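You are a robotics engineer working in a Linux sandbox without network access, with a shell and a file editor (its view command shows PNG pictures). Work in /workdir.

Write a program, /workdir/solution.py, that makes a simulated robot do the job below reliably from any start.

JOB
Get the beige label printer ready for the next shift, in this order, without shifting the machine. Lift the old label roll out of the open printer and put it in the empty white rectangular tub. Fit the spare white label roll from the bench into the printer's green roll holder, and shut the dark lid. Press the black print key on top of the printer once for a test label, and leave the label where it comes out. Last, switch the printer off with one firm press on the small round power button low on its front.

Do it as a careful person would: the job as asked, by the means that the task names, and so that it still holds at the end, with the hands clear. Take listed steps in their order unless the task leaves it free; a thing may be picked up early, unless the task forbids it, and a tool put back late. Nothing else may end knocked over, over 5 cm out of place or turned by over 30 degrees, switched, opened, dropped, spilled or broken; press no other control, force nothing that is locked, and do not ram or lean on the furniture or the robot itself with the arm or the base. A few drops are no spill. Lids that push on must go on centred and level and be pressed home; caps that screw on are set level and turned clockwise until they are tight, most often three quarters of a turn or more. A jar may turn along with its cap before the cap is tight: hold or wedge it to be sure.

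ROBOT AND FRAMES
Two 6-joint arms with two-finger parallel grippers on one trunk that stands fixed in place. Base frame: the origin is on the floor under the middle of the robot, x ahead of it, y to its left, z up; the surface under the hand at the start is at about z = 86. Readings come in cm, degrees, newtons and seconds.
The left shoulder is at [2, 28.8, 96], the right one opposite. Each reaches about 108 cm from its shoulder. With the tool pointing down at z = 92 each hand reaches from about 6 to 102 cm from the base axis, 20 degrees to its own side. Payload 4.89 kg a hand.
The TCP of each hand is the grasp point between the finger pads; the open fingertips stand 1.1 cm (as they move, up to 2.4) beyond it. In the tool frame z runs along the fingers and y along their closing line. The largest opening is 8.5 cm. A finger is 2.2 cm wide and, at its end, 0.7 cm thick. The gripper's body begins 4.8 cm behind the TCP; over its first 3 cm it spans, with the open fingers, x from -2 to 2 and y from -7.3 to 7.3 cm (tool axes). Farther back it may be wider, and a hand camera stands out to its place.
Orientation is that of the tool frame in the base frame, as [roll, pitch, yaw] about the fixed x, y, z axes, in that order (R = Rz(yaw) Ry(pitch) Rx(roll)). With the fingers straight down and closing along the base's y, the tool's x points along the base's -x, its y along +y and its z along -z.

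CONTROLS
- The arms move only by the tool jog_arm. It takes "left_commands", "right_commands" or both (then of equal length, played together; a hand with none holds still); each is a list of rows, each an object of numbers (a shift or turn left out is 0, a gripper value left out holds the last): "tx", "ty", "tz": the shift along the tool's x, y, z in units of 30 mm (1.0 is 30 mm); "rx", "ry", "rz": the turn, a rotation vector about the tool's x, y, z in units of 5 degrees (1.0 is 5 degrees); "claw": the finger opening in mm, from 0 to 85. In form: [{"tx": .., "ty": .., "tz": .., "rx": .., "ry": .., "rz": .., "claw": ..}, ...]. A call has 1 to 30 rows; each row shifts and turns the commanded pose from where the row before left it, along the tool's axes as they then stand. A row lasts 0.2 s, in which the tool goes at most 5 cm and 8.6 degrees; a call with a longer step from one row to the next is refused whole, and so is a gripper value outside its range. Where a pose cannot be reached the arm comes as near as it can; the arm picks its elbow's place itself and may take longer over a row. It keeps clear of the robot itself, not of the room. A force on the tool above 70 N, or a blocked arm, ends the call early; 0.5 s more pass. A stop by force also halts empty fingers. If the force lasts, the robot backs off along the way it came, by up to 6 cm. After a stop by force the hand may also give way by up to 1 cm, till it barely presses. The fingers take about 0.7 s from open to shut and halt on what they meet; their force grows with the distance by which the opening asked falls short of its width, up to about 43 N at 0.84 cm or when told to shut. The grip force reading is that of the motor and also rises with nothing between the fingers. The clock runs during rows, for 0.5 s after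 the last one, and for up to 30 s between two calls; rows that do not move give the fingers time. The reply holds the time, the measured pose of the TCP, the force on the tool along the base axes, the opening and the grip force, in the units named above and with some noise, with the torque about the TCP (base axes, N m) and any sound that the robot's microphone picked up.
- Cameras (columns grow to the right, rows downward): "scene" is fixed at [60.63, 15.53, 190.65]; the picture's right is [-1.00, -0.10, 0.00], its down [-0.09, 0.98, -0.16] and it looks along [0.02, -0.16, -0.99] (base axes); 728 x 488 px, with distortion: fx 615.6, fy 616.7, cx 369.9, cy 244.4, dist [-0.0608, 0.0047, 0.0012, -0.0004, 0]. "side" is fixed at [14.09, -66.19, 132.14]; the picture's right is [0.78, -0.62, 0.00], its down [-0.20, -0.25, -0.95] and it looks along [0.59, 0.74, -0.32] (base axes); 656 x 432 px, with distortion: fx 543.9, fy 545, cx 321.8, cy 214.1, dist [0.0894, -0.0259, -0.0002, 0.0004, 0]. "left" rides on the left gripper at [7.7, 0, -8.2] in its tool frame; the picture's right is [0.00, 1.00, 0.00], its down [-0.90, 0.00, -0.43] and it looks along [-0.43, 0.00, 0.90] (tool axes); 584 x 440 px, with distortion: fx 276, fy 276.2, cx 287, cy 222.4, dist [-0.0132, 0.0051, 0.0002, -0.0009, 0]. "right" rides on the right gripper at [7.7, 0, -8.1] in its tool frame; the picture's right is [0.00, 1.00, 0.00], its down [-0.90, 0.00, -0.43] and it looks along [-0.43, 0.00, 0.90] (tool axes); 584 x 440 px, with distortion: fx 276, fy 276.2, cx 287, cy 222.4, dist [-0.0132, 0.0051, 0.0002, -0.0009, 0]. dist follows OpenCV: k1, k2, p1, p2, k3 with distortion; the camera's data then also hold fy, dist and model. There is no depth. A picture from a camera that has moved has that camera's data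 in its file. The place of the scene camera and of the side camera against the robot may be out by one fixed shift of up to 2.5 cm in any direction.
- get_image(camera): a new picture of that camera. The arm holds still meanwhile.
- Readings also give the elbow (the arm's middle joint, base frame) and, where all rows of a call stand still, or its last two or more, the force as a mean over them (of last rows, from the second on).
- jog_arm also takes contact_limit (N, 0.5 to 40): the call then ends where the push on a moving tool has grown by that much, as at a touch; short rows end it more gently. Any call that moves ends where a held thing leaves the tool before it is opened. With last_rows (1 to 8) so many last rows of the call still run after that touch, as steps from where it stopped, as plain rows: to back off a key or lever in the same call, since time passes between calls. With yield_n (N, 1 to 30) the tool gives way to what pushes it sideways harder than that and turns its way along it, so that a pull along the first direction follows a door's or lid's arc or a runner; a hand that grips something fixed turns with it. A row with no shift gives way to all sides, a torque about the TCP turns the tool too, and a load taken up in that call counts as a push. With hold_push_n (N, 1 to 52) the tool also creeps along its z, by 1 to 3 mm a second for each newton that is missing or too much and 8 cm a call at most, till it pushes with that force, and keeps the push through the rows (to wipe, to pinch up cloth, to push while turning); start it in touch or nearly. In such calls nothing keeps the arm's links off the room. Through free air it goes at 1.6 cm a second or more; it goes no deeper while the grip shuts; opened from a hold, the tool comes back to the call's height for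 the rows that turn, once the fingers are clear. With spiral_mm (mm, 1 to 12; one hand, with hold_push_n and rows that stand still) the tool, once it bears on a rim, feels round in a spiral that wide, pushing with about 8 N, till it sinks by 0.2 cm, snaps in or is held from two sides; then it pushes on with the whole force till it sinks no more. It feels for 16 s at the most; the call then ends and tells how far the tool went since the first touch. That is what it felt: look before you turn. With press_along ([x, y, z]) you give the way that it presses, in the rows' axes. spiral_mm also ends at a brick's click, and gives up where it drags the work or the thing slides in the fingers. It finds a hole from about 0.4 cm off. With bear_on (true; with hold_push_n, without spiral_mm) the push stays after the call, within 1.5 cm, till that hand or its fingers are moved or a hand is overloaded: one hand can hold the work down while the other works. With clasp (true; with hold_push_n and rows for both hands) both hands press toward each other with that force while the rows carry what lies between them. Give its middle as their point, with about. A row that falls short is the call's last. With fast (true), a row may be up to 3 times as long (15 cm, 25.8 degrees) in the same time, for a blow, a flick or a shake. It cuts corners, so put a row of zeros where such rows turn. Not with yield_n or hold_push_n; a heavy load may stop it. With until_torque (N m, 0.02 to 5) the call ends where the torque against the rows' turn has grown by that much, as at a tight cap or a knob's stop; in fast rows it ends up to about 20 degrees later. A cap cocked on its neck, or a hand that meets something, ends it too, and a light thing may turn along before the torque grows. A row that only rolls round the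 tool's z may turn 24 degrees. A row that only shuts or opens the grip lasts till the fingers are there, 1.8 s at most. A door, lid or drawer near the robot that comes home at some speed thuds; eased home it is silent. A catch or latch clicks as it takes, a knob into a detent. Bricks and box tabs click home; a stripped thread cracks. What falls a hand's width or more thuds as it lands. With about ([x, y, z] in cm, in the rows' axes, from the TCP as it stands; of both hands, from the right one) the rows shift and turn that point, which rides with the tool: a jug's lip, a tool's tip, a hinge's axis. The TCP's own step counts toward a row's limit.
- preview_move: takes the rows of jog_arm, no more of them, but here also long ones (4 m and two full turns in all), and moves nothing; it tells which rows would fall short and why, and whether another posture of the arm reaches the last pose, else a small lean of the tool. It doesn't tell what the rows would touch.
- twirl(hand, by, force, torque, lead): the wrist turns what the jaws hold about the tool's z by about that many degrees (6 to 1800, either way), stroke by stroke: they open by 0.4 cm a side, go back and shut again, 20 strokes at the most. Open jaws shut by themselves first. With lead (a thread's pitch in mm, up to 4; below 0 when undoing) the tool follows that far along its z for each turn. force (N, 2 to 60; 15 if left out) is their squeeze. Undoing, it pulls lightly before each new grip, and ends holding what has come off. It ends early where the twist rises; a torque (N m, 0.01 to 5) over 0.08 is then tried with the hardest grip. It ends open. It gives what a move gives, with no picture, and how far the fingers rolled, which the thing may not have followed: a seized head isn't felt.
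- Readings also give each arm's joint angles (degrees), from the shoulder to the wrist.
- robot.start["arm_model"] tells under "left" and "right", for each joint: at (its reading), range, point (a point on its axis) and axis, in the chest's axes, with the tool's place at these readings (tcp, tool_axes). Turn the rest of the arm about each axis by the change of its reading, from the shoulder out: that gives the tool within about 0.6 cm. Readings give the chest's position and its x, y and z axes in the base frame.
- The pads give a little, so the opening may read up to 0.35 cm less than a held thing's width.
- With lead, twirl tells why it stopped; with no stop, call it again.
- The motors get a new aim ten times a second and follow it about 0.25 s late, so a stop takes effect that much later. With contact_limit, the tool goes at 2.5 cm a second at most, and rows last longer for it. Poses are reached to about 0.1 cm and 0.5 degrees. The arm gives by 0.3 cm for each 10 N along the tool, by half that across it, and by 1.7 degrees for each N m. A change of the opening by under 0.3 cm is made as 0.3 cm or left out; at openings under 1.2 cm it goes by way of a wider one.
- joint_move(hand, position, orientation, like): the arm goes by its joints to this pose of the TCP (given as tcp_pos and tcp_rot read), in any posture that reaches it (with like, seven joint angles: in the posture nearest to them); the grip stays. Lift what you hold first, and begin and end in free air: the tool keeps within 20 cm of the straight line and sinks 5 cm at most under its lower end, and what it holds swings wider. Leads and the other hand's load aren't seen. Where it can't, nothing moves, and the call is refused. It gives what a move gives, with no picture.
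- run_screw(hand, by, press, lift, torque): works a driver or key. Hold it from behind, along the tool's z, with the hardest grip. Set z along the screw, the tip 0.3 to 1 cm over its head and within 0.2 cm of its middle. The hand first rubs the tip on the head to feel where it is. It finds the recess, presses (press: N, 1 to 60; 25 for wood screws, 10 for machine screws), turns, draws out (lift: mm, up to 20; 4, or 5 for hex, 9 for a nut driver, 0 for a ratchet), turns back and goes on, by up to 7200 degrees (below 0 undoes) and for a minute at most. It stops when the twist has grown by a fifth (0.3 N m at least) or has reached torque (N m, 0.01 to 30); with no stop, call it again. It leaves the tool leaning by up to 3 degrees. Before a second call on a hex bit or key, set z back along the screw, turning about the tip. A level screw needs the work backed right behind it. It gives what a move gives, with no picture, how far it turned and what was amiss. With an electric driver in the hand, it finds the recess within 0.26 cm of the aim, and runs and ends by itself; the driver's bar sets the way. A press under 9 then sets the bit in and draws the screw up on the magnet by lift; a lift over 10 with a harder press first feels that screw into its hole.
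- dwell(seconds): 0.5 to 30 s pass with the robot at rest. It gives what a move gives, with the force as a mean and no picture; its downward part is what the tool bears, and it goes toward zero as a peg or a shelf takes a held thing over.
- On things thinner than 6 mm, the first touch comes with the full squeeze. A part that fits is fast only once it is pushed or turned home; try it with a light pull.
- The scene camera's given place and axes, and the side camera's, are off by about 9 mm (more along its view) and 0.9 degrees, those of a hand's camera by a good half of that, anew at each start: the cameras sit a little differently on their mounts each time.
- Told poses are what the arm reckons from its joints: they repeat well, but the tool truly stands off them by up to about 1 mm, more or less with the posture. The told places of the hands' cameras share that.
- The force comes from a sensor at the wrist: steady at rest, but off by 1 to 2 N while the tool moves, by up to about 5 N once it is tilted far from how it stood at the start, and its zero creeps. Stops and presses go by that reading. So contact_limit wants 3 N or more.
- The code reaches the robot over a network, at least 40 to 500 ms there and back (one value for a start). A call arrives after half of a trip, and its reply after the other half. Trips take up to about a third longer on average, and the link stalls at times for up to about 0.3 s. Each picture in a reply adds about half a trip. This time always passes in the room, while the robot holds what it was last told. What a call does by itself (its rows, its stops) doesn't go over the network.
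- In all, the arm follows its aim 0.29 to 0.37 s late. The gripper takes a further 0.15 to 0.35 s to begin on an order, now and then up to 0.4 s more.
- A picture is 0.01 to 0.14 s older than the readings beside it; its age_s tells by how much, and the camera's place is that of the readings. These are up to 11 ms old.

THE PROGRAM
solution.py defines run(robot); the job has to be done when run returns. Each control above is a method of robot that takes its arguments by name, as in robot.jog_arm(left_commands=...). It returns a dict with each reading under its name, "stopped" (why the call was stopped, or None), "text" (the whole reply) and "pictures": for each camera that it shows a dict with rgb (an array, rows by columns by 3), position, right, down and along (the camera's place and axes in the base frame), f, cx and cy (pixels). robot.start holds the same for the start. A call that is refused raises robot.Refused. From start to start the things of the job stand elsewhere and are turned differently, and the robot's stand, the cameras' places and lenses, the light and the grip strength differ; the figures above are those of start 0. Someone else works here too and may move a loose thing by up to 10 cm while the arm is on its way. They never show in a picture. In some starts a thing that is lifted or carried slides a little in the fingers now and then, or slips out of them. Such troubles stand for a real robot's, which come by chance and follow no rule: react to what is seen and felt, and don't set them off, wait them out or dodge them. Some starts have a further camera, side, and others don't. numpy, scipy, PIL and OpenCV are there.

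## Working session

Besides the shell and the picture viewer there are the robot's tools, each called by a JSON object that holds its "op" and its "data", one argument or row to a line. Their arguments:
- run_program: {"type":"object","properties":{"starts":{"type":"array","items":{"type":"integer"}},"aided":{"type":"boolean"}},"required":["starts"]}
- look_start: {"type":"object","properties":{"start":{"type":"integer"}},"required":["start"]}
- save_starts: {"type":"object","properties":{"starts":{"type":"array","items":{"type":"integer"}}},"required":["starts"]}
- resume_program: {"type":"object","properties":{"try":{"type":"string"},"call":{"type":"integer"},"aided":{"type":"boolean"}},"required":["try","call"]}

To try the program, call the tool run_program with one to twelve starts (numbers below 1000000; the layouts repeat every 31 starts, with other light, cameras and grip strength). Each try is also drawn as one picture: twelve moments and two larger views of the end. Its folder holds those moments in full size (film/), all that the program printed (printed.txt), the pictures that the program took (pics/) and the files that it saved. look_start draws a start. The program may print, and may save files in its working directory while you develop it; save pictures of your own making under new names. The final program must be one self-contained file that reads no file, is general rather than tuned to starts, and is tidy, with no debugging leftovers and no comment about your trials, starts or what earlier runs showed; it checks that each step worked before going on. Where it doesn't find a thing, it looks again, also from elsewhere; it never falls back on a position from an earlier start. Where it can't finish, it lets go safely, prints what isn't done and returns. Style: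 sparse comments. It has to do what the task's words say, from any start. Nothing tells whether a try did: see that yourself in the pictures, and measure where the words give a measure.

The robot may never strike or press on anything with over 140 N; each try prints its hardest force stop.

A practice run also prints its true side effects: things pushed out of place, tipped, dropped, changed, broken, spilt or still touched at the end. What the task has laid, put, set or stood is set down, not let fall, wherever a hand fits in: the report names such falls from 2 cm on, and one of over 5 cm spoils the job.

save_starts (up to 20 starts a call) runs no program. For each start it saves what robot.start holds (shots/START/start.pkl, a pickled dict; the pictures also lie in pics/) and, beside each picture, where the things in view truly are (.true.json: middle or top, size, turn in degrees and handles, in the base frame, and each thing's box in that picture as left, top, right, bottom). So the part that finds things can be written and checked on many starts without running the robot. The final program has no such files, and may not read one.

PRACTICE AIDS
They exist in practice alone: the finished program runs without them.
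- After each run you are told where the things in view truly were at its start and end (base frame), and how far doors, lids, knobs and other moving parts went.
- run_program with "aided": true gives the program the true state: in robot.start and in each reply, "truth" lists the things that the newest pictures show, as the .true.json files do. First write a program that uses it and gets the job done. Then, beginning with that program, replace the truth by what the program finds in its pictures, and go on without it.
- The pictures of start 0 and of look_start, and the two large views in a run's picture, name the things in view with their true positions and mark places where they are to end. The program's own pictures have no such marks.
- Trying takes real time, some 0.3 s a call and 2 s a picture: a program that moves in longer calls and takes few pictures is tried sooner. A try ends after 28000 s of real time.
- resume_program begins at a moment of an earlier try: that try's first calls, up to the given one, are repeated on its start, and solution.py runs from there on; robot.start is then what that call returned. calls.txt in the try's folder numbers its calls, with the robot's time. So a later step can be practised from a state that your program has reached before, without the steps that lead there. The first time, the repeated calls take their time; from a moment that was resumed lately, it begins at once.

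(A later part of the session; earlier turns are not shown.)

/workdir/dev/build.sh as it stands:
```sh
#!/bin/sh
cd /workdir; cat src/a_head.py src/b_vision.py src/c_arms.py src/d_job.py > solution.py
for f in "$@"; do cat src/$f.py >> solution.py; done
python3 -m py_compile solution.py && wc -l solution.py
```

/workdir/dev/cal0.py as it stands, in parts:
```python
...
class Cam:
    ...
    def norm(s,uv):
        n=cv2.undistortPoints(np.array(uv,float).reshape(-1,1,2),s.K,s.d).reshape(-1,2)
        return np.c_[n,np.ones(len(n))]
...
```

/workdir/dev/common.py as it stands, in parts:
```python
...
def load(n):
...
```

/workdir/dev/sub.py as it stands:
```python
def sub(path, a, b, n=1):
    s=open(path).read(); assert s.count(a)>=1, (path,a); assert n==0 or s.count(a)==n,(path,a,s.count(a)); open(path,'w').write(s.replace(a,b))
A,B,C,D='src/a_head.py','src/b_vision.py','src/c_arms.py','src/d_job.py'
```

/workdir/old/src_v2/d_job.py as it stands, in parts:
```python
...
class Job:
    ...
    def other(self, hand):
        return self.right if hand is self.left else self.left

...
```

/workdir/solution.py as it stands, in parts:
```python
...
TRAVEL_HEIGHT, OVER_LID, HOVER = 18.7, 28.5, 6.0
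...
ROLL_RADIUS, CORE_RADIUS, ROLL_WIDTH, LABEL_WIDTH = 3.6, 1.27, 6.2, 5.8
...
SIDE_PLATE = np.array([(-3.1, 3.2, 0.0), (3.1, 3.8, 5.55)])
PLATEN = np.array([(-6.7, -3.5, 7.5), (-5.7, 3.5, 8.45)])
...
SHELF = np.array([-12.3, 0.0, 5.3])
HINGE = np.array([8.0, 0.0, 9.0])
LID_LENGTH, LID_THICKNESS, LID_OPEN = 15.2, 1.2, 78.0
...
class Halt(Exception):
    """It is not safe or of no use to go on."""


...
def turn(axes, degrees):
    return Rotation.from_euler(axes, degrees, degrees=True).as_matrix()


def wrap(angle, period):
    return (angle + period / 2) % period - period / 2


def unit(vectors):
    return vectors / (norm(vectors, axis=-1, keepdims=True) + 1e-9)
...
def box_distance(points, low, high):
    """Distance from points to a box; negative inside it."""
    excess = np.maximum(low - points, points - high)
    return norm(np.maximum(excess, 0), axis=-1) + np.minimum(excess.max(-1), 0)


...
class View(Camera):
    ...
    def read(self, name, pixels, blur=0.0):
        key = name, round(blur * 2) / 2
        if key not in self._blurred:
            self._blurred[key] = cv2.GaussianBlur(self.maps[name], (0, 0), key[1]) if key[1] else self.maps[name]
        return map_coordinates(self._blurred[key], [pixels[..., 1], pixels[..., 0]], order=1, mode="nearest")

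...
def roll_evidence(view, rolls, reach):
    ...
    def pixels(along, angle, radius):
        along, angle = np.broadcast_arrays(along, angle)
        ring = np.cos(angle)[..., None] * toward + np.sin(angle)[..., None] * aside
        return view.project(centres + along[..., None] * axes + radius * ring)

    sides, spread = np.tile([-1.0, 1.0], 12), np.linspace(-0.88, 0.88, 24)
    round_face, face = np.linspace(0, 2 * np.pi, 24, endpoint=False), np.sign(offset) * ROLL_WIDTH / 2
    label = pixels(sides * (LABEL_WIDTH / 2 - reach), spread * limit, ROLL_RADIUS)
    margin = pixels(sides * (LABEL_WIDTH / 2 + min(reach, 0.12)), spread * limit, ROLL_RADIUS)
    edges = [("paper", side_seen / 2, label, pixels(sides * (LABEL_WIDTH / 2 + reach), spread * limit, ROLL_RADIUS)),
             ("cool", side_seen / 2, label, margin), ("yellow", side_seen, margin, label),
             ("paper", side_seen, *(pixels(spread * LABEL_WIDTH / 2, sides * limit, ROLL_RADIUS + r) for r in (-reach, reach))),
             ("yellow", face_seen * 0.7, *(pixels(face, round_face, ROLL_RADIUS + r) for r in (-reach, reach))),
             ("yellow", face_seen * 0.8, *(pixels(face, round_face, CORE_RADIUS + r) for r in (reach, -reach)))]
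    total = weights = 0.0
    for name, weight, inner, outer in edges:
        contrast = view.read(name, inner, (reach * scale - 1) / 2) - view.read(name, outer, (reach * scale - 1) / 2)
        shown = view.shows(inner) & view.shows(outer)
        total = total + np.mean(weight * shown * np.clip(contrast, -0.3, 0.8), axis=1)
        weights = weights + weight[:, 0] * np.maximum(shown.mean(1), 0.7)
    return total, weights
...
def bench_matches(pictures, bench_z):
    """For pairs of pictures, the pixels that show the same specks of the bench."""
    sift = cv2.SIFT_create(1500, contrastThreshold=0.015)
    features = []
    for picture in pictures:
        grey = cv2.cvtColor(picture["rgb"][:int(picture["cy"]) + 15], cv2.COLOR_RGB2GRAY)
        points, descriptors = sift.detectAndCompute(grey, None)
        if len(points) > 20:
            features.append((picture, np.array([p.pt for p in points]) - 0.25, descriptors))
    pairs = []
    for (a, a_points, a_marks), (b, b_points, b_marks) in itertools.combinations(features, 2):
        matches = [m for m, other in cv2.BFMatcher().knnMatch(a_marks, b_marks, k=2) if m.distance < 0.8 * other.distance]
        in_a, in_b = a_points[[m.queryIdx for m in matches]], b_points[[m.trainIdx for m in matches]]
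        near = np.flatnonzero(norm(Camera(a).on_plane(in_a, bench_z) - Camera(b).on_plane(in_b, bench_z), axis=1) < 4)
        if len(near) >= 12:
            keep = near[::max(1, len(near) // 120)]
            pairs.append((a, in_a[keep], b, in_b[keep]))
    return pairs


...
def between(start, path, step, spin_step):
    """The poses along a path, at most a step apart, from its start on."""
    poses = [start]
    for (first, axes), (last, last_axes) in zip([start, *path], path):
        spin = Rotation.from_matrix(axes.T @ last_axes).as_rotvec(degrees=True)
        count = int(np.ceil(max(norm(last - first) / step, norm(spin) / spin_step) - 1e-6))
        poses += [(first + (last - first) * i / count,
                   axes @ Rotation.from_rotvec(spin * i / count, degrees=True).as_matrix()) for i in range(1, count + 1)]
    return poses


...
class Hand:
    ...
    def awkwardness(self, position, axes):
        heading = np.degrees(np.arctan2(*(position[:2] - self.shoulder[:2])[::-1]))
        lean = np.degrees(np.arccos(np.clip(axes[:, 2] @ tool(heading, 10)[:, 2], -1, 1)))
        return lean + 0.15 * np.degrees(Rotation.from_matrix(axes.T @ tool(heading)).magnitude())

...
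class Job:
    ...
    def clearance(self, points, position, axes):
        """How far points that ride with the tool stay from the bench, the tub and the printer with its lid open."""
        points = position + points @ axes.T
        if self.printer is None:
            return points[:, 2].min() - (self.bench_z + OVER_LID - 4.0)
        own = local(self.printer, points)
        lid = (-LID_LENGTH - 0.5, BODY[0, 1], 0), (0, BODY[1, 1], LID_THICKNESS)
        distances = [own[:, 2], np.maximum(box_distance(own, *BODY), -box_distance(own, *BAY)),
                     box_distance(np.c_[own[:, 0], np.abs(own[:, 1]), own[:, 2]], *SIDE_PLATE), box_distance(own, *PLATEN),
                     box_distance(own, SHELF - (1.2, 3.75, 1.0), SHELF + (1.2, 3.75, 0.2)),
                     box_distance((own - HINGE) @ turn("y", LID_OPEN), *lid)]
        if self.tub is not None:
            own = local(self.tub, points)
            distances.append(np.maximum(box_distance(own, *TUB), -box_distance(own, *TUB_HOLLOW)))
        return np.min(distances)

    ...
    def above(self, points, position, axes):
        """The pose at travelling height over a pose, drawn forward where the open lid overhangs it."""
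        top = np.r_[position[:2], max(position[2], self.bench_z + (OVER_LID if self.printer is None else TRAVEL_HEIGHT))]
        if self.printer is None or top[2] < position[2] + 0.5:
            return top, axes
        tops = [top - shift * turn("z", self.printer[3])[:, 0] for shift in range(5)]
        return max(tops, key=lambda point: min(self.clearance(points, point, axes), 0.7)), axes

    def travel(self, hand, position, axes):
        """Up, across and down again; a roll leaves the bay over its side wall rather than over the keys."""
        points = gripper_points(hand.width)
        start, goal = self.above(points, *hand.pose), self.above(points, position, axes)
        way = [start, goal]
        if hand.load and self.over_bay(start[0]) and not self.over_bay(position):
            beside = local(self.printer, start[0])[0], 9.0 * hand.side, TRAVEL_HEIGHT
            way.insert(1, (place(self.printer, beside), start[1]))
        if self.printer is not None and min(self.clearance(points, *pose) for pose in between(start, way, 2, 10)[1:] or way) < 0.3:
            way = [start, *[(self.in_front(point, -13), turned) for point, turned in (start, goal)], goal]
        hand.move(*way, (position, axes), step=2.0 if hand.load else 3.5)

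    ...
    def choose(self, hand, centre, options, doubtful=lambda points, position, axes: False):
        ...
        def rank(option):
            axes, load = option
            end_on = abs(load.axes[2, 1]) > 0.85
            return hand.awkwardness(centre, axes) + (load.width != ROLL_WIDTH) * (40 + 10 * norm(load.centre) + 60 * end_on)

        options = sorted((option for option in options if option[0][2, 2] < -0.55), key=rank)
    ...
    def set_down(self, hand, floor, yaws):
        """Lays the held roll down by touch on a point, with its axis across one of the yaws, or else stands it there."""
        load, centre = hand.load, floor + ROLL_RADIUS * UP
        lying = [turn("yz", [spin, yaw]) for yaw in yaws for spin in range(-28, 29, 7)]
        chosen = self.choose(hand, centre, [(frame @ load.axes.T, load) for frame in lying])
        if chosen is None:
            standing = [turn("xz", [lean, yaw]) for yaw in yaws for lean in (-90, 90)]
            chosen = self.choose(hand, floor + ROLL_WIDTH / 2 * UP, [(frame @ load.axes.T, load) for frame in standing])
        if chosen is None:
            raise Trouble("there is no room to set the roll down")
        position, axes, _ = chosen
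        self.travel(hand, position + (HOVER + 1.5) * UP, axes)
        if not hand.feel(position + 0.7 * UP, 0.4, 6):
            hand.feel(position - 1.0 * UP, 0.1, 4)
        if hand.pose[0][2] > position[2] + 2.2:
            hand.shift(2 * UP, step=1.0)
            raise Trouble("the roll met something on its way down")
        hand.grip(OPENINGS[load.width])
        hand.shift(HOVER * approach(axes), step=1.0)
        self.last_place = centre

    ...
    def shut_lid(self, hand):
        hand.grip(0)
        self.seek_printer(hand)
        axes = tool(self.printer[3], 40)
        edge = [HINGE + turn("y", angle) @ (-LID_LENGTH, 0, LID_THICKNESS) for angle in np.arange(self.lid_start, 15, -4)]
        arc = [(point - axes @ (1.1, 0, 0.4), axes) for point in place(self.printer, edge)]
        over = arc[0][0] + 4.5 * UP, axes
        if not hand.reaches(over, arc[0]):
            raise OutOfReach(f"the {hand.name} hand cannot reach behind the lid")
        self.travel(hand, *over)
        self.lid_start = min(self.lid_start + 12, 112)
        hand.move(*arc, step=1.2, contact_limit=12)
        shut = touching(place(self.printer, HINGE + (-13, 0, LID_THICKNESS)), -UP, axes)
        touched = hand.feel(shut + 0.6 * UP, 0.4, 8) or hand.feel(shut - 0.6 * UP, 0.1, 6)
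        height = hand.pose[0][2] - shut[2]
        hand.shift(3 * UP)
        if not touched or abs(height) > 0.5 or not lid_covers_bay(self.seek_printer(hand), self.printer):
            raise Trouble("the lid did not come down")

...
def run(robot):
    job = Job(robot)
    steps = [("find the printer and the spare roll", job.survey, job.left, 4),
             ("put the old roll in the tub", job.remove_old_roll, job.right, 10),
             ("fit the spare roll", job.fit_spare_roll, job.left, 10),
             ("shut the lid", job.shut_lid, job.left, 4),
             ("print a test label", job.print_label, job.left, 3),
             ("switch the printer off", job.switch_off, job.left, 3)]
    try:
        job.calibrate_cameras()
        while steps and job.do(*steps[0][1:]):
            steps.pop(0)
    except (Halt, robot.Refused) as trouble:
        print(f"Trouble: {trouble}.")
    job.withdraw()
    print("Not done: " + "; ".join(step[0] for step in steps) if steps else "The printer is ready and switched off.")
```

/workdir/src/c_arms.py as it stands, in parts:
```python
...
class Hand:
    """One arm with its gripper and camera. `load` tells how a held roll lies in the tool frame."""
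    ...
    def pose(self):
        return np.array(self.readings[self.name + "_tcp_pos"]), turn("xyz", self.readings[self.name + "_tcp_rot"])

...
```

```bash
cd /workdir && python3 - <<'E'
exec(open('dev/sub.py').read())
sub(A,'''def wrap(angle, period):
    return (angle + period / 2) % period - period / 2


''','')
sub(B,'''    edges = [("paper", side_seen / 2, label, pixels(sides * (LABEL_WIDTH / 2 + reach), spread * limit, ROLL_RADIUS)),
             ("cool", side_seen / 2, label, margin), ("yellow", side_seen, margin, label),
             ("paper", side_seen, *(pixels(spread * LABEL_WIDTH / 2, sides * limit, ROLL_RADIUS + r) for r in (-reach, reach))),
''','''    flanks = [pixels(spread * LABEL_WIDTH / 2, sides * limit, ROLL_RADIUS + r) for r in (-reach, reach)]
    edges = [("paper", side_seen / 2, label, pixels(sides * (LABEL_WIDTH / 2 + reach), spread * limit, ROLL_RADIUS)),
             ("cool", side_seen / 2, label, margin), ("yellow", side_seen, margin, label),
             ("paper", side_seen, *flanks),
''')
sub(B,'''        matches = [m for m, other in cv2.BFMatcher().knnMatch(a_marks, b_marks, k=2) if m.distance < 0.8 * other.distance]
''','''        candidates = cv2.BFMatcher().knnMatch(a_marks, b_marks, k=2)
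        matches = [best for best, second in candidates if best.distance < 0.8 * second.distance]
''')
sub(C,'''        poses += [(first + (last - first) * i / count,
                   axes @ Rotation.from_rotvec(spin * i / count, degrees=True).as_matrix()) for i in range(1, count + 1)]
''','''        poses += [(first + (last - first) * part, axes @ Rotation.from_rotvec(spin * part, degrees=True).as_matrix())
                  for part in np.linspace(0, 1, count + 1)[1:]]
''')
sub(D,'''                     box_distance(np.c_[own[:, 0], np.abs(own[:, 1]), own[:, 2]], *SIDE_PLATE), box_distance(own, *PLATEN),
                     box_distance(own, SHELF''','''                     box_distance(np.c_[own[:, 0], np.abs(own[:, 1]), own[:, 2]], *SIDE_PLATE),
                     box_distance(own, *PLATEN), box_distance(own, SHELF''')
sub(D,'''        top = np.r_[position[:2], max(position[2], self.bench_z + (OVER_LID if self.printer is None else TRAVEL_HEIGHT))]
''','''        height = OVER_LID if self.printer is None else TRAVEL_HEIGHT
        top = np.r_[position[:2], max(position[2], self.bench_z + height)]
''')
sub(D,'''        if self.printer is not None and min(self.clearance(points, *pose) for pose in between(start, way, 2, 10)[1:] or way) < 0.3:
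''','''        passed = between(start, way, 2, 10)[1:] or way
        if self.printer is not None and min(self.clearance(points, *pose) for pose in passed) < 0.3:
''')
sub(D,'''            end_on = abs(load.axes[2, 1]) > 0.85
            return hand.awkwardness(centre, axes) + (load.width != ROLL_WIDTH) * (40 + 10 * norm(load.centre) + 60 * end_on)
''','''            round_middle = 40 + 10 * norm(load.centre) + 60 * (abs(load.axes[2, 1]) > 0.85)
            return hand.awkwardness(centre, axes) + (0 if load.width == ROLL_WIDTH else round_middle)
''')
sub(D,'''"""Lays the held roll down by touch on a point, with its axis across one of the yaws, or else stands it there."""''','''"""Lays the held roll on a point by touch, with its axis across one of the yaws, or else stands it there."""''')
sub(D,'''        edge = [HINGE + turn("y", angle) @ (-LID_LENGTH, 0, LID_THICKNESS) for angle in np.arange(self.lid_start, 15, -4)]
''','''        angles = np.arange(self.lid_start, 15, -4)
        edge = [HINGE + turn("y", angle) @ (-LID_LENGTH, 0, LID_THICKNESS) for angle in angles]
''')
sub(D,'''    except (Halt, robot.Refused) as trouble:
        print(f"Trouble: {trouble}.")
    job''','''    except Exception as reason:
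        print(f"Stopped: {reason}.")
    job''')
sub(A,'"""It is not safe or of no use to go on."""','"""It is unsafe or useless to go on."""')
E
dev/build.sh; awk 'length>120{print FILENAME":"FNR": "length}' src/[a-d]*.py; sed -n '/^def rows_along/,/^    def picture/p' solution.py | tail -72; tail -52 solution.py
```

```text
1142 solution.py
STILL = {"tx": 0.0}


class Hand:
    """One arm with its gripper and camera. `load` tells how a held roll lies in the tool frame."""

    def __init__(self, robot, name, readings):
        self.robot, self.name, self.readings = robot, name, readings
        self.shoulder = np.array(robot.start["arm_model"][name]["point"][0])
        self.side = np.sign(self.shoulder[1])
        self.other = self.fix = self.wood = self.load = None

    @property
    def pose(self):
        return np.array(self.readings[self.name + "_tcp_pos"]), turn("xyz", self.readings[self.name + "_tcp_rot"])

    @property
    def width(self):
        return self.readings[self.name + "_gripper_width"]

    def awkwardness(self, position, axes):
        heading = np.degrees(np.arctan2(*(position[:2] - self.shoulder[:2])[::-1]))
        lean = np.degrees(np.arccos(np.clip(axes[:, 2] @ tool(heading, 10)[:, 2], -1, 1)))
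        return lean + 0.15 * np.degrees(Rotation.from_matrix(axes.T @ tool(heading)).magnitude())

    def reaches(self, *path):
        """Whether the arm can follow a path, and ends well away from the other hand."""
        if min(apart(point, self.other.pose[0]) for point in np.linspace(self.shoulder, path[-1][0], 20)) < 28:
            return False
        rows = rows_along(self.pose, path, 60.0, 90.0) or [STILL]
        return "fall short" not in self.robot.preview_move(**{self.name + "_commands": rows})["text"]

    def play(self, rows, **options):
        for i in range(0, len(rows), 30):
            reply = self.robot.jog_arm(**{self.name + "_commands": rows[i:i + 30]}, **options)
            self.readings.update(reply)
            if self.load and (self.width < self.load.width - 0.7 or "left the tool" in str(reply["stopped"])):
                self.load = None
                raise Slip("the roll slipped out of the fingers")
            if reply["stopped"] and "contact_limit" not in options:
                raise Halt(f"the {self.name} arm ran into something")
            if reply["stopped"] or "short" in reply["text"]:
                break
        return bool(reply["stopped"])

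    def move(self, *path, step=3.0, **options):
        """Follows a path through free air, cutting a corner that is just out of reach."""
        for _ in range(3):
            if self.play(rows_along(self.pose, path, step) + [STILL], **options):
                raise Trouble(f"the {self.name} hand met something")
            misses = [norm(self.pose[0] - position) for position, _ in path]
            if misses[-1] < 0.15:
                return
            passed = max((i + 1 for i, miss in enumerate(misses) if miss < 4), default=0)
            path = path[passed:] or path[-1:]
        if misses[-1] > 1.5:
            raise OutOfReach(f"the {self.name} hand did not get there")

    def shift(self, offset, **options):
        self.move((self.pose[0] + offset, self.pose[1]), **options)

    def feel(self, position, step, limit):
        """Moves toward a position and tells whether a touch ended the move."""
        rows = rows_along(self.pose, [(position, self.pose[1])], step)
        return self.play(rows + [STILL], contact_limit=limit)

    def grip(self, width):
        self.load = None
        self.play([{"claw": 10.0 * width}])
        self.play([STILL])

    def picture(self):
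        self.travel(hand, *way[0])
        try:
            hand.move(*way[1:], contact_limit=6)
            self.press(hand, position, frame[:, 0])
        finally:
            hand.move(*way[1::-1])
        if display_is_lit(self.seek_printer(hand), self.printer):
            raise Trouble("the display is still lit")

    def do(self, step, hand, attempts):
        """Repeats a step until it has worked, and tells whether it did."""
        for _ in range(attempts):
            try:
                self.clear_away(hand.other)
                step(hand)
                return True
            except (Trouble, self.robot.Refused) as trouble:
                print(f"Trouble: {trouble}.")
                if isinstance(trouble, Slip):
                    self.last_place = hand.pose[0]
                    hand.grip(OPENINGS[ROLL_WIDTH])
                if isinstance(trouble, OutOfReach):
                    hand = hand.other
        return False

    def withdraw(self):
        for hand in sorted((self.left, self.right), key=lambda h: -h.pose[0][0]):
            with suppress(Trouble, Halt, self.robot.Refused):
                self.clear_away(hand)
            with suppress(Trouble, Halt, self.robot.Refused):
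                if hand.load:
                    hand.feel(np.r_[hand.pose[0][:2], self.bench_z], 0.4, 5)
                    hand.grip(8.5)
                self.park(hand)


def run(robot):
    job = Job(robot)
    steps = [("find the printer and the spare roll", job.survey, job.left, 4),
             ("put the old roll in the tub", job.remove_old_roll, job.right, 10),
             ("fit the spare roll", job.fit_spare_roll, job.left, 10),
             ("shut the lid", job.shut_lid, job.left, 4),
             ("print a test label", job.print_label, job.left, 3),
             ("switch the printer off", job.switch_off, job.left, 3)]
    try:
        job.calibrate_cameras()
        while steps and job.do(*steps[0][1:]):
            steps.pop(0)
    except Exception as reason:
        print(f"Stopped: {reason}.")
    job.withdraw()
    print("Not done: " + "; ".join(step[0] for step in steps) if steps else "The printer is ready and switched off.")
```

{"op": "run_program", "data": {
  "starts": [100,101,102,103,104,105,106,107,108,109,110,111]
}}

```text
start 100: the program ran to its end; ended at 303 s after 152 calls; force stops 0; side effects: none; picture: runs/025_start100/film.png
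truly, at the start (base frame, cm): label roll middle [84.7, 10.0, 90.4], turned -90.0 degrees; sorting tub top [71.5, -18.5, 86.2], turned -146.0 degrees; label roll middle [67.3, 26.0, 89.5], turned -90.0 degrees; printer lid middle [91.7, 10.0, 102.6], turned to 78.0 degrees (shut 0.0, open 105.0); print key middle [75.5, 6.0, 94.7], slid to -0.0 (shut 0.0, open 0.2); printer power key middle [73.5, 6.0, 88.5], slid to -0.0 (shut 0.0, open 0.2); label printer middle [82.2, 10.0, 90.7], turned -90.0 degrees; sorting tub middle [71.5, -18.5, 88.0], turned -146.0 degrees
truly, at the end (base frame, cm): label roll middle [71.5, -18.6, 89.9], turned -56.0 degrees; sorting tub top [71.5, -18.5, 86.2], turned -146.0 degrees; label roll middle [84.8, 9.9, 90.3], turned -90.0 degrees; printer lid middle [85.1, 10.0, 95.6], turned to -0.0 degrees (shut 0.0, open 105.0); print key middle [75.5, 6.0, 94.7], slid to -0.0 (shut 0.0, open 0.2); printer power key middle [73.5, 6.0, 88.5], slid to -0.0 (shut 0.0, open 0.2); label printer middle [82.2, 10.0, 90.7], turned -90.0 degrees; sponge middle [45.0, -52.0, 87.6]
truly, parts that move: printer lid turns from 0 (shut) to 105 (open) degrees: 78 at the start, -0 to 78 on the way, -0 at the end; print key slides from 0 (shut) to 2 (open) mm: -0 at the start, -0 to -0 on the way, -0 at the end; printer power key slides from 0 (shut) to 2 (open) mm: -0 at the start, -0 to -0 on the way, -0 at the end; spray bottle trigger turns from 0 (shut) to 20 (open) degrees: -0 at the start, -0 to -0 on the way, -0 at the end; power strip switch turns from -12 (shut) to 12 (open) degrees: 12 at the start, 12 to 12 on the way, 12 at the end
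The printer is ready and switched off.

start 101: the program ran to its end; ended at 264 s after 143 calls; force stops 0; side effects: none; picture: runs/025_start101/film.png
truly, at the start (base frame, cm): label roll middle [79.7, 10.0, 90.4], turned -90.0 degrees; sorting tub top [57.6, -30.3, 86.2], turned -48.0 degrees; label roll middle [62.3, 26.0, 89.5], turned -90.0 degrees; printer lid middle [86.7, 10.0, 102.6], turned to 78.0 degrees (shut 0.0, open 105.0); print key middle [70.5, 6.0, 94.7], slid to -0.0 (shut 0.0, open 0.2); printer power key middle [68.5, 6.0, 88.5], slid to -0.0 (shut 0.0, open 0.2); label printer middle [77.2, 10.0, 90.7], turned -90.0 degrees
truly, at the end (base frame, cm): label roll middle [56.7, -31.1, 90.0], turned -48.0 degrees; label roll middle [79.7, 9.9, 90.3], turned -90.0 degrees; printer lid middle [80.1, 10.0, 95.6], turned to -0.0 degrees (shut 0.0, open 105.0); print key middle [70.5, 6.0, 94.7], slid to -0.0 (shut 0.0, open 0.2); printer power key middle [68.5, 6.0, 88.5], slid to -0.0 (shut 0.0, open 0.2); label printer middle [77.2, 10.0, 90.7], turned -90.0 degrees; sponge middle [40.0, -52.0, 87.6]; sorting tub middle [57.6, -30.3, 88.0], turned -48.0 degrees
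truly, parts that move: printer lid turns from 0 (shut) to 105 (open) degrees: 78 at the start, -0 to 78 on the way, -0 at the end; print key slides from 0 (shut) to 2 (open) mm: -0 at the start, -0 to -0 on the way, -0 at the end; printer power key slides from 0 (shut) to 2 (open) mm: -0 at the start, -0 to -0 on the way, -0 at the end; power strip switch turns from -12 (shut) to 12 (open) degrees: 12 at the start, 12 to 12 on the way, 12 at the end; spray bottle trigger turns from 0 (shut) to 20 (open) degrees: -0 at the start, -0 to -0 on the way, -0 at the end
The printer is ready and switched off.

start 102: the program ran to its end; ended at 275 s after 150 calls; force stops 0; side effects: none; picture: runs/025_start102/film.png
truly, at the start (base frame, cm): label roll middle [79.7, 15.0, 90.4], turned -90.0 degrees; sorting tub top [64.3, -12.9, 86.2], turned 54.0 degrees; label roll middle [62.3, 31.0, 89.5], turned -90.0 degrees; printer lid middle [86.7, 15.0, 102.6], turned to 78.0 degrees (shut 0.0, open 105.0); print key middle [70.5, 11.0, 94.7], slid to -0.0 (shut 0.0, open 0.2); printer power key middle [68.5, 11.0, 88.5], slid to -0.0 (shut 0.0, open 0.2); label printer middle [77.2, 15.0, 90.7], turned -90.0 degrees; sorting tub middle [64.3, -12.9, 88.0], turned 54.0 degrees
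truly, at the end (base frame, cm): label roll middle [64.5, -12.5, 89.9], turned -36.0 degrees; sorting tub top [64.3, -12.9, 86.2], turned 54.0 degrees; label roll middle [79.8, 14.9, 90.4], turned -90.0 degrees; printer lid middle [80.1, 15.0, 95.6], turned to -0.0 degrees (shut 0.0, open 105.0); print key middle [70.5, 11.0, 94.7], slid to -0.0 (shut 0.0, open 0.2); printer power key middle [68.5, 11.0, 88.5], slid to -0.0 (shut 0.0, open 0.2); label printer middle [77.2, 15.0, 90.7], turned -90.0 degrees; sponge middle [40.0, -47.0, 87.6]; bagged spoon middle [68.4, -55.0, 86.7], turned -70.0 degrees
truly, parts that move: printer lid turns from 0 (shut) to 105 (open) degrees: 78 at the start, -0 to 78 on the way, -0 at the end; print key slides from 0 (shut) to 2 (open) mm: -0 at the start, -0 to -0 on the way, -0 at the end; printer power key slides from 0 (shut) to 2 (open) mm: -0 at the start, -0 to -0 on the way, -0 at the end; spray bottle trigger turns from 0 (shut) to 20 (open) degrees: -0 at the start, -0 to -0 on the way, -0 at the end; power strip switch turns from -12 (shut) to 12 (open) degrees: 12 at the start, 12 to 12 on the way, 12 at the end
The printer is ready and switched off.

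start 103: the program ran to its end; ended at 269 s after 179 calls; force stops 0; side effects: none; picture: runs/025_start103/film.png
truly, at the start (base frame, cm): label roll middle [84.7, 10.0, 90.4], turned -90.0 degrees; sorting tub top [69.4, -15.0, 86.2], turned -42.0 degrees; label roll middle [67.3, 26.0, 89.5], turned -90.0 degrees; printer lid middle [91.7, 10.0, 102.6], turned to 78.0 degrees (shut 0.0, open 105.0); print key middle [75.5, 6.0, 94.7], slid to -0.0 (shut 0.0, open 0.2); printer power key middle [73.5, 6.0, 88.5], slid to -0.0 (shut 0.0, open 0.2); label printer middle [82.2, 10.0, 90.7], turned -90.0 degrees
truly, at the end (base frame, cm): label roll middle [68.7, -15.7, 90.0], turned -43.0 degrees; sorting tub top [69.4, -15.0, 86.2], turned -42.0 degrees; label roll middle [84.8, 10.0, 90.3], turned -90.0 degrees; printer lid middle [85.1, 10.0, 95.6], turned to -0.0 degrees (shut 0.0, open 105.0); print key middle [75.5, 6.0, 94.7], slid to -0.0 (shut 0.0, open 0.2); printer power key middle [73.5, 6.0, 88.5], slid to -0.0 (shut 0.0, open 0.2); label printer middle [82.2, 10.0, 90.7], turned -90.0 degrees; sponge middle [45.0, -52.0, 87.6]
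truly, parts that move: printer lid turns from 0 (shut) to 105 (open) degrees: 78 at the start, -0 to 78 on the way, -0 at the end; print key slides from 0 (shut) to 2 (open) mm: -0 at the start, -0 to -0 on the way, -0 at the end; printer power key slides from 0 (shut) to 2 (open) mm: -0 at the start, -0 to -0 on the way, -0 at the end; power strip switch turns from -12 (shut) to 12 (open) degrees: 12 at the start, 12 to 12 on the way, 12 at the end
Trouble: the roll slipped out of the fingers.
The printer is ready and switched off.

start 104: the program ran to its end; ended at 294 s after 160 calls; force stops 0; side effects: none; picture: runs/025_start104/film.png
truly, at the start (base frame, cm): label roll middle [79.7, 15.0, 90.4], turned -90.0 degrees; sorting tub top [66.5, -8.9, 86.2], turned 99.0 degrees; label roll middle [62.3, 31.0, 89.5], turned -90.0 degrees; printer lid middle [86.7, 15.0, 102.6], turned to 78.0 degrees (shut 0.0, open 105.0); print key middle [70.5, 11.0, 94.7], slid to -0.0 (shut 0.0, open 0.2); printer power key middle [68.5, 11.0, 88.5], slid to -0.0 (shut 0.0, open 0.2); label printer middle [77.2, 15.0, 90.7], turned -90.0 degrees; jar lid middle [77.0, 32.0, 93.1], turned -90.0 degrees; small parts jar middle [77.0, 32.0, 89.7], turned -90.0 degrees
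truly, at the end (base frame, cm): label roll middle [67.7, -8.7, 90.0], turned -80.0 degrees; sorting tub top [66.5, -8.9, 86.2], turned 99.0 degrees; label roll middle [79.7, 15.0, 90.3], turned -90.0 degrees; printer lid middle [80.1, 15.0, 95.6], turned to -0.0 degrees (shut 0.0, open 105.0); print key middle [70.5, 11.0, 94.7], slid to -0.0 (shut 0.0, open 0.2); printer power key middle [68.5, 11.0, 88.5], slid to -0.0 (shut 0.0, open 0.2); label printer middle [77.2, 15.0, 90.7], turned -90.0 degrees; sponge middle [40.0, -47.0, 87.6]; bagged spoon middle [68.4, -55.0, 86.7], turned -70.0 degrees
truly, parts that move: printer lid turns from 0 (shut) to 105 (open) degrees: 78 at the start, -0 to 78 on the way, -0 at the end; print key slides from 0 (shut) to 2 (open) mm: -0 at the start, -0 to -0 on the way, -0 at the end; printer power key slides from 0 (shut) to 2 (open) mm: -0 at the start, -0 to -0 on the way, -0 at the end; spray bottle trigger turns from 0 (shut) to 20 (open) degrees: -0 at the start, -0 to -0 on the way, -0 at the end; power strip switch turns from -12 (shut) to 12 (open) degrees: 12 at the start, 12 to 12 on the way, 12 at the end
Trouble: the display is still lit.
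The printer is ready and switched off.

start 105: the program ran to its end; ended at 266 s after 150 calls; force stops 0; side effects: none; picture: runs/025_start105/film.png
truly, at the start (base frame, cm): label roll middle [84.7, 15.0, 90.4], turned -90.0 degrees; sorting tub top [60.8, -20.0, 86.2], turned -116.0 degrees; label roll middle [67.3, 31.0, 89.5], turned -90.0 degrees; printer lid middle [91.7, 15.0, 102.6], turned to 78.0 degrees (shut 0.0, open 105.0); print key middle [75.5, 11.0, 94.7], slid to -0.0 (shut 0.0, open 0.2); printer power key middle [73.5, 11.0, 88.5], slid to -0.0 (shut 0.0, open 0.2); label printer middle [82.2, 15.0, 90.7], turned -90.0 degrees
truly, at the end (base frame, cm): label roll middle [60.5, -20.9, 90.0], turned -26.0 degrees; sorting tub top [60.8, -20.0, 86.2], turned -116.0 degrees; label roll middle [84.7, 15.0, 90.3], turned -90.0 degrees; printer lid middle [85.1, 15.0, 95.6], turned to -0.0 degrees (shut 0.0, open 105.0); print key middle [75.5, 11.0, 94.7], slid to -0.0 (shut 0.0, open 0.2); printer power key middle [73.5, 11.0, 88.5], slid to -0.0 (shut 0.0, open 0.2); label printer middle [82.2, 15.0, 90.7], turned -90.0 degrees; sponge middle [45.0, -47.0, 87.6]; sorting tub middle [60.8, -20.0, 88.0], turned -116.0 degrees
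truly, parts that move: printer lid turns from 0 (shut) to 105 (open) degrees: 78 at the start, -0 to 78 on the way, -0 at the end; print key slides from 0 (shut) to 2 (open) mm: -0 at the start, -0 to -0 on the way, -0 at the end; printer power key slides from 0 (shut) to 2 (open) mm: -0 at the start, -0 to -0 on the way, -0 at the end; power strip switch turns from -12 (shut) to 12 (open) degrees: 12 at the start, 12 to 12 on the way, 12 at the end; second left drawer slides from 0 (shut) to 420 (open) mm: 0 at the start, 0 to 0 on the way, 0 at the end
The printer is ready and switched off.

start 106: the program ran to its end; ended at 250 s after 149 calls; force stops 0; side effects: none; picture: runs/025_start106/film.png
truly, at the start (base frame, cm): label roll middle [84.7, 15.0, 90.4], turned -90.0 degrees; sorting tub top [77.8, -19.1, 86.2], turned -53.0 degrees; label roll middle [67.3, 31.0, 89.5], turned -90.0 degrees; printer lid middle [91.7, 15.0, 102.6], turned to 78.0 degrees (shut 0.0, open 105.0); print key middle [75.5, 11.0, 94.7], slid to -0.0 (shut 0.0, open 0.2); printer power key middle [73.5, 11.0, 88.5], slid to -0.0 (shut 0.0, open 0.2); label printer middle [82.2, 15.0, 90.7], turned -90.0 degrees
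truly, at the end (base frame, cm): label roll middle [77.1, -19.6, 90.0], turned -53.0 degrees; label roll middle [84.7, 15.0, 90.3], turned -90.0 degrees; printer lid middle [85.1, 15.0, 95.6], turned to -0.0 degrees (shut 0.0, open 105.0); print key middle [75.5, 11.0, 94.7], slid to -0.0 (shut 0.0, open 0.2); printer power key middle [73.5, 11.0, 88.5], slid to -0.0 (shut 0.0, open 0.2); label printer middle [82.2, 15.0, 90.7], turned -90.0 degrees; sponge middle [45.0, -47.0, 87.6]
truly, parts that move: printer lid turns from 0 (shut) to 105 (open) degrees: 78 at the start, -0 to 78 on the way, -0 at the end; print key slides from 0 (shut) to 2 (open) mm: -0 at the start, -0 to -0 on the way, -0 at the end; printer power key slides from 0 (shut) to 2 (open) mm: -0 at the start, -0 to -0 on the way, -0 at the end; spray bottle trigger turns from 0 (shut) to 20 (open) degrees: -0 at the start, -0 to -0 on the way, -0 at the end; power strip switch turns from -12 (shut) to 12 (open) degrees: 12 at the start, 12 to 12 on the way, 12 at the end
The printer is ready and switched off.

start 107: the program ran to its end; ended at 275 s after 150 calls; force stops 0; side effects: none; picture: runs/025_start107/film.png
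truly, at the start (base frame, cm): label roll middle [84.7, 15.0, 90.4], turned -90.0 degrees; sorting tub top [66.6, -27.5, 86.2], turned -79.0 degrees; label roll middle [67.3, 31.0, 89.5], turned -90.0 degrees; printer lid middle [91.7, 15.0, 102.6], turned to 78.0 degrees (shut 0.0, open 105.0); print key middle [75.5, 11.0, 94.7], slid to -0.0 (shut 0.0, open 0.2); printer power key middle [73.5, 11.0, 88.5], slid to -0.0 (shut 0.0, open 0.2); label printer middle [82.2, 15.0, 90.7], turned -90.0 degrees
truly, at the end (base frame, cm): label roll middle [65.9, -27.7, 90.0], turned -79.0 degrees; label roll middle [84.7, 14.9, 90.3], turned -90.0 degrees; printer lid middle [85.1, 15.0, 95.6], turned to -0.0 degrees (shut 0.0, open 105.0); print key middle [75.5, 11.0, 94.7], slid to -0.0 (shut 0.0, open 0.2); printer power key middle [73.5, 11.0, 88.5], slid to -0.0 (shut 0.0, open 0.2); label printer middle [82.2, 15.0, 90.7], turned -90.0 degrees; sponge middle [45.0, -47.0, 87.6]; sorting tub middle [66.6, -27.5, 88.0], turned -79.0 degrees
truly, parts that move: printer lid turns from 0 (shut) to 105 (open) degrees: 78 at the start, -0 to 78 on the way, -0 at the end; print key slides from 0 (shut) to 2 (open) mm: -0 at the start, -0 to -0 on the way, -0 at the end; printer power key slides from 0 (shut) to 2 (open) mm: -0 at the start, -0 to -0 on the way, -0 at the end; spray bottle trigger turns from 0 (shut) to 20 (open) degrees: -0 at the start, -0 to -0 on the way, -0 at the end; power strip switch turns from -12 (shut) to 12 (open) degrees: 12 at the start, 12 to 12 on the way, 12 at the end; top left drawer slides from 0 (shut) to 420 (open) mm: 0 at the start, 0 to 0 on the way, 0 at the end; second left drawer slides from 0 (shut) to 420 (open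) mm: 0 at the start, 0 to 0 on the way, 0 at the end
The printer is ready and switched off.

start 108: the program ran to its end; ended at 242 s after 148 calls; force stops 0; side effects: none; picture: runs/025_start108/film.png
truly, at the start (base frame, cm): label roll middle [84.7, 15.0, 90.4], turned -90.0 degrees; sorting tub top [70.5, -13.2, 86.2], turned 142.0 degrees; label roll middle [67.3, 31.0, 89.5], turned -90.0 degrees; printer lid middle [91.7, 15.0, 102.6], turned to 78.0 degrees (shut 0.0, open 105.0); print key middle [75.5, 11.0, 94.7], slid to -0.0 (shut 0.0, open 0.2); label printer middle [82.2, 15.0, 90.7], turned -90.0 degrees; sorting tub middle [70.5, -13.2, 88.0], turned 142.0 degrees
truly, at the end (base frame, cm): label roll middle [69.9, -13.9, 90.0], turned -38.0 degrees; label roll middle [84.7, 14.9, 90.3], turned -90.0 degrees; printer lid middle [85.1, 15.0, 95.6], turned to -0.0 degrees (shut 0.0, open 105.0); print key middle [75.5, 11.0, 94.7], slid to -0.0 (shut 0.0, open 0.2); printer power key middle [73.5, 11.0, 88.5], slid to -0.0 (shut 0.0, open 0.2); label printer middle [82.2, 15.0, 90.7], turned -90.0 degrees; sponge middle [45.0, -47.0, 87.6]
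truly, parts that move: printer lid turns from 0 (shut) to 105 (open) degrees: 78 at the start, -0 to 78 on the way, -0 at the end; print key slides from 0 (shut) to 2 (open) mm: -0 at the start, -0 to -0 on the way, -0 at the end; printer power key slides from 0 (shut) to 2 (open) mm: -0 at the start, -0 to -0 on the way, -0 at the end; spray bottle trigger turns from 0 (shut) to 20 (open) degrees: -0 at the start, -0 to -0 on the way, -0 at the end; power strip switch turns from -12 (shut) to 12 (open) degrees: 12 at the start, 12 to 12 on the way, 12 at the end; second left drawer slides from 0 (shut) to 420 (open) mm: 0 at the start, 0 to 0 on the way, 0 at the end
The printer is ready and switched off.

start 109: the program ran to its end; ended at 250 s after 151 calls; force stops 0; side effects: none; picture: runs/025_start109/film.png
truly, at the start (base frame, cm): label roll middle [84.7, 10.0, 90.4], turned -90.0 degrees; sorting tub top [74.0, -19.6, 86.2], turned -162.0 degrees; label roll middle [67.3, 26.0, 89.5], turned -90.0 degrees; printer lid middle [91.7, 10.0, 102.6], turned to 78.0 degrees (shut 0.0, open 105.0); print key middle [75.5, 6.0, 94.7], slid to -0.0 (shut 0.0, open 0.2); printer power key middle [73.5, 6.0, 88.5], slid to -0.0 (shut 0.0, open 0.2); label printer middle [82.2, 10.0, 90.7], turned -90.0 degrees
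truly, at the end (base frame, cm): label roll middle [74.0, -19.6, 89.9], turned -72.0 degrees; sorting tub top [74.0, -19.6, 86.2], turned -162.0 degrees; label roll middle [84.7, 9.9, 90.3], turned -90.0 degrees; printer lid middle [85.1, 10.0, 95.6], turned to -0.0 degrees (shut 0.0, open 105.0); print key middle [75.5, 6.0, 94.7], slid to -0.0 (shut 0.0, open 0.2); printer power key middle [73.5, 6.0, 88.5], slid to -0.0 (shut 0.0, open 0.2); label printer middle [82.2, 10.0, 90.7], turned -90.0 degrees; sponge middle [45.0, -52.0, 87.6]
truly, parts that move: printer lid turns from 0 (shut) to 105 (open) degrees: 78 at the start, -0 to 78 on the way, -0 at the end; print key slides from 0 (shut) to 2 (open) mm: -0 at the start, -0 to -0 on the way, -0 at the end; printer power key slides from 0 (shut) to 2 (open) mm: -0 at the start, -0 to -0 on the way, -0 at the end; power strip switch turns from -12 (shut) to 12 (open) degrees: 12 at the start, 12 to 12 on the way, 12 at the end
The printer is ready and switched off.

start 110: the program ran to its end; ended at 314 s after 184 calls; force stops 0; side effects: none; picture: runs/025_start110/film.png
truly, at the start (base frame, cm): label roll middle [84.7, 10.0, 90.4], turned -90.0 degrees; sorting tub top [62.5, -25.2, 86.2], turned -11.0 degrees; label roll middle [67.3, 26.0, 89.5], turned -90.0 degrees; printer lid middle [91.7, 10.0, 102.6], turned to 78.0 degrees (shut 0.0, open 105.0); print key middle [75.5, 6.0, 94.7], slid to -0.0 (shut 0.0, open 0.2); printer power key middle [73.5, 6.0, 88.5], slid to -0.0 (shut 0.0, open 0.2); label printer middle [82.2, 10.0, 90.7], turned -90.0 degrees
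truly, at the end (base frame, cm): label roll middle [63.2, -25.4, 90.0], turned -101.0 degrees; sorting tub top [62.5, -25.2, 86.2], turned -11.0 degrees; label roll middle [84.7, 9.8, 90.3], turned -90.0 degrees; printer lid middle [85.1, 10.0, 95.6], turned to -0.0 degrees (shut 0.0, open 105.0); print key middle [75.5, 6.0, 94.7], slid to -0.0 (shut 0.0, open 0.2); printer power key middle [73.5, 6.0, 88.5], slid to -0.0 (shut 0.0, open 0.2); label printer middle [82.2, 10.0, 90.7], turned -90.0 degrees; sponge middle [45.0, -52.0, 87.6]; sorting tub middle [62.5, -25.2, 88.0], turned -11.0 degrees
truly, parts that move: printer lid turns from 0 (shut) to 105 (open) degrees: 78 at the start, -0 to 78 on the way, -0 at the end; print key slides from 0 (shut) to 2 (open) mm: -0 at the start, -0 to -0 on the way, -0 at the end; printer power key slides from 0 (shut) to 2 (open) mm: -0 at the start, -0 to -0 on the way, -0 at the end; power strip switch turns from -12 (shut) to 12 (open) degrees: 12 at the start, 12 to 12 on the way, 12 at the end; spray bottle trigger turns from 0 (shut) to 20 (open) degrees: -0 at the start, -0 to -0 on the way, -0 at the end; top left drawer slides from 0 (shut) to 420 (open) mm: 0 at the start, 0 to 0 on the way, 0 at the end; second left drawer slides from 0 (shut) to 420 (open) mm: 0 at the start, 0 to 0 on the way, 0 at the end
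Trouble: the roll slipped out of the fingers.
The printer is ready and switched off.

start 111: the program ran to its end; ended at 278 s after 164 calls; force stops 0; side effects: none; picture: runs/025_start111/film.png
truly, at the start (base frame, cm): label roll middle [84.7, 10.0, 90.4], turned -90.0 degrees; sorting tub top [66.4, -12.1, 86.2], turned -2.0 degrees; label roll middle [67.3, 26.0, 89.5], turned -90.0 degrees; printer lid middle [91.7, 10.0, 102.6], turned to 78.0 degrees (shut 0.0, open 105.0); print key middle [75.5, 6.0, 94.7], slid to -0.0 (shut 0.0, open 0.2); label printer middle [82.2, 10.0, 90.7], turned -90.0 degrees; sorting tub middle [66.4, -12.1, 88.0], turned -2.0 degrees
truly, at the end (base frame, cm): label roll middle [66.4, -12.0, 89.9], turned -92.0 degrees; sorting tub top [66.4, -12.1, 86.2], turned -2.0 degrees; label roll middle [84.8, 9.9, 90.3], turned -90.0 degrees; printer lid middle [85.1, 10.0, 95.6], turned to -0.0 degrees (shut 0.0, open 105.0); print key middle [75.5, 6.0, 94.7], slid to -0.0 (shut 0.0, open 0.2); printer power key middle [73.5, 6.0, 88.5], slid to -0.0 (shut 0.0, open 0.2); label printer middle [82.2, 10.0, 90.7], turned -90.0 degrees; sponge middle [45.0, -52.0, 87.6]
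truly, parts that move: printer lid turns from 0 (shut) to 105 (open) degrees: 78 at the start, -0 to 78 on the way, -0 at the end; print key slides from 0 (shut) to 2 (open) mm: -0 at the start, -0 to -0 on the way, -0 at the end; printer power key slides from 0 (shut) to 2 (open) mm: -0 at the start, -0 to -0 on the way, -0 at the end; power strip switch turns from -12 (shut) to 12 (open) degrees: 12 at the start, 12 to 12 on the way, 12 at the end; spray bottle trigger turns from 0 (shut) to 20 (open) degrees: -0 at the start, -0 to -0 on the way, -0 at the end
The printer is ready and switched off.
```

```bash
cd /workdir && tail -26 runs/025_start104/calls.txt | tr '\n' ';'; echo; tail -16 runs/025_start102/calls.txt | tr '\n' ';'; ls runs/025_start104/pics | tail -8; echo; python3 - <<'E'
import glob,re,numpy as np
for f in sorted(glob.glob('runs/02[0-2]*/log.txt')+glob.glob('runs/018*/log.txt')):
    s=open(f).read()
    if '== switch_off' not in s: continue
    for name,t in (('P',s.split('== print_label')[1].split('== switch_off')[0]),('S',s.split('== switch_off')[1])):
        m=re.findall(r'#\d+ t\S+ left (\d+) \[5, \d+\] -> (\[[^]]*\]) F(\[[^]]*\]) w\S+ (?:stopped in row (\d+))?',t)
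        print(f[5:16] if name=='P' else '',name,[(a,d) for a,b,c,d in m],end=' ')
    print()
E
```

```text
135 222.2 s get_image;136 227.6 s jog_arm;137 234.9 s jog_arm;138 236.1 s jog_arm;139 242.4 s jog_arm;140 245.2 s dwell;141 247.4 s jog_arm;142 247.6 s preview_move;143 251.8 s jog_arm;144 252.1 s get_image;145 254.3 s jog_arm;146 255.3 s jog_arm;147 255.5 s preview_move;148 256.8 s jog_arm;149 257.0 s get_image;150 262.5 s jog_arm;151 269.9 s jog_arm;152 271.1 s jog_arm;153 277.5 s jog_arm;154 280.2 s dwell;155 282.4 s jog_arm;156 282.6 s preview_move;157 286.9 s jog_arm;158 287.1 s get_image;159 292.4 s jog_arm;160 293.7 s jog_arm;
135 235.0 s jog_arm;136 235.2 s preview_move;137 236.6 s jog_arm;138 236.8 s get_image;139 242.3 s jog_arm;140 249.7 s jog_arm;141 251.0 s jog_arm;142 257.0 s jog_arm;143 259.8 s dwell;144 262.1 s jog_arm;145 263.4 s jog_arm;146 263.6 s preview_move;147 267.9 s jog_arm;148 268.2 s get_image;149 273.5 s jog_arm;150 274.8 s jog_arm;163_left.json
163_left.png
174_left.json
174_left.png
180_left.json
180_left.png
191_left.json
191_left.png

018_start30 P [('25', '')]  S [('24', '')] 
018_start36 P [('25', '')]  S [('25', '')] 
018_start40 P [('25', '')]  S [('24', '')] 
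018_start41 P [('25', '')]  S [('25', '')] 
018_start43 P [('25', '')]  S [('25', '')] 
018_start44 P [('25', '')]  S [('25', '')] 
018_start45 P [('25', '')]  S [('26', '')] 
018_start47 P [('25', '')]  S [('25', '')] 
018_start48 P [('26', '')]  S [('25', '')] 
020_start39 P [('25', '')]  S [('25', '')] 
020_start41 P [('25', '')]  S [('25', '')] 
020_start42 P [('26', '')]  S [('26', '')] 
020_start44 P [('24', '')]  S [('25', '')] 
021_start46 P [('25', '')]  S [('25', '')] 
021_start49 P [('25', '')]  S [('26', '')] 
021_start50 P [('26', '')]  S [('26', '')] 
021_start51 P [('26', '')]  S [('25', '')] 
021_start52 P [('26', '')]  S [('25', '')] 
021_start53 P [('25', '')]  S [('25', '')] 
021_start54 P [('25', '')]  S [('25', '')] 
021_start55 P [('26', '')]  S [('25', '')] 
021_start56 P [('26', '')]  S [('25', '')] 
021_start57 P [('25', '')]  S [('26', '')] 
021_start58 P [('25', '')]  S [('26', '')] 
021_start59 P [('25', '')]  S [('25', '')] 
022_start60 P [('26', '')]  S [('26', '')] 
022_start61 P [('24', '')]  S [('24', '')] 
022_start62 P [('24', '')]  S [('26', '')] 
022_start63 P [('25', '')]  S [('25', '')] 
```

```bash
cd /workdir && grep -h "\[5, [0-9]\]" runs/02[0-2]*/log.txt | cut -c1-150 | head -8; python3 - <<'E'
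import cv2,numpy as np
ims=[cv2.imread(f'runs/025_start104/pics/{n}_left.png')[40:340,90:500] for n in (163,174,180,191)]
cv2.imwrite('view/m.png',np.vstack([np.hstack(ims[:2]),np.hstack(ims[2:])]))
E
cat > src/z_press.py <<'E'
def run(robot):
    import json
    h = Hand(robot, "left", dict(robot.start))
    print(h.pose[0], robot.start["left_ft_force"], robot.start["text"][-700:])
E
dev/build.sh z_press
```

```text
  #209 t324.4 left 25 [5, 3] -> [71.12, 6.07, 98.6] F[-0.7, -0.8, 0.4] w0.0  click
  #222 t352.4 left 25 [5, 3] -> [65.23, 4.79, 89.38] F[-2.6, -1.5, 1.7] w0.0  click
  #254 t379.9 left 25 [5, 3] -> [76.06, 5.92, 98.56] F[-0.3, 0.5, -1.3] w0.0  click
  #267 t409.7 left 25 [5, 3] -> [70.22, 4.75, 89.22] F[1.6, 0.7, -2.2] w0.0  click
  #205 t327.9 left 26 [5, 3] -> [71.13, 11.2, 98.42] F[-0.1, 0.0, 0.5] w0.0  click
  #218 t356.7 left 26 [5, 3] -> [65.24, 9.78, 89.3] F[0.7, -1.5, 2.3] w0.0  click
  #230 t351.6 left 24 [5, 3] -> [76.08, 10.86, 98.56] F[0.7, -0.5, -0.2] w0.0  click
  #243 t379.3 left 25 [5, 3] -> [70.24, 9.6, 89.26] F[3.0, -1.1, -0.8] w0.0  click
1146 solution.py
```

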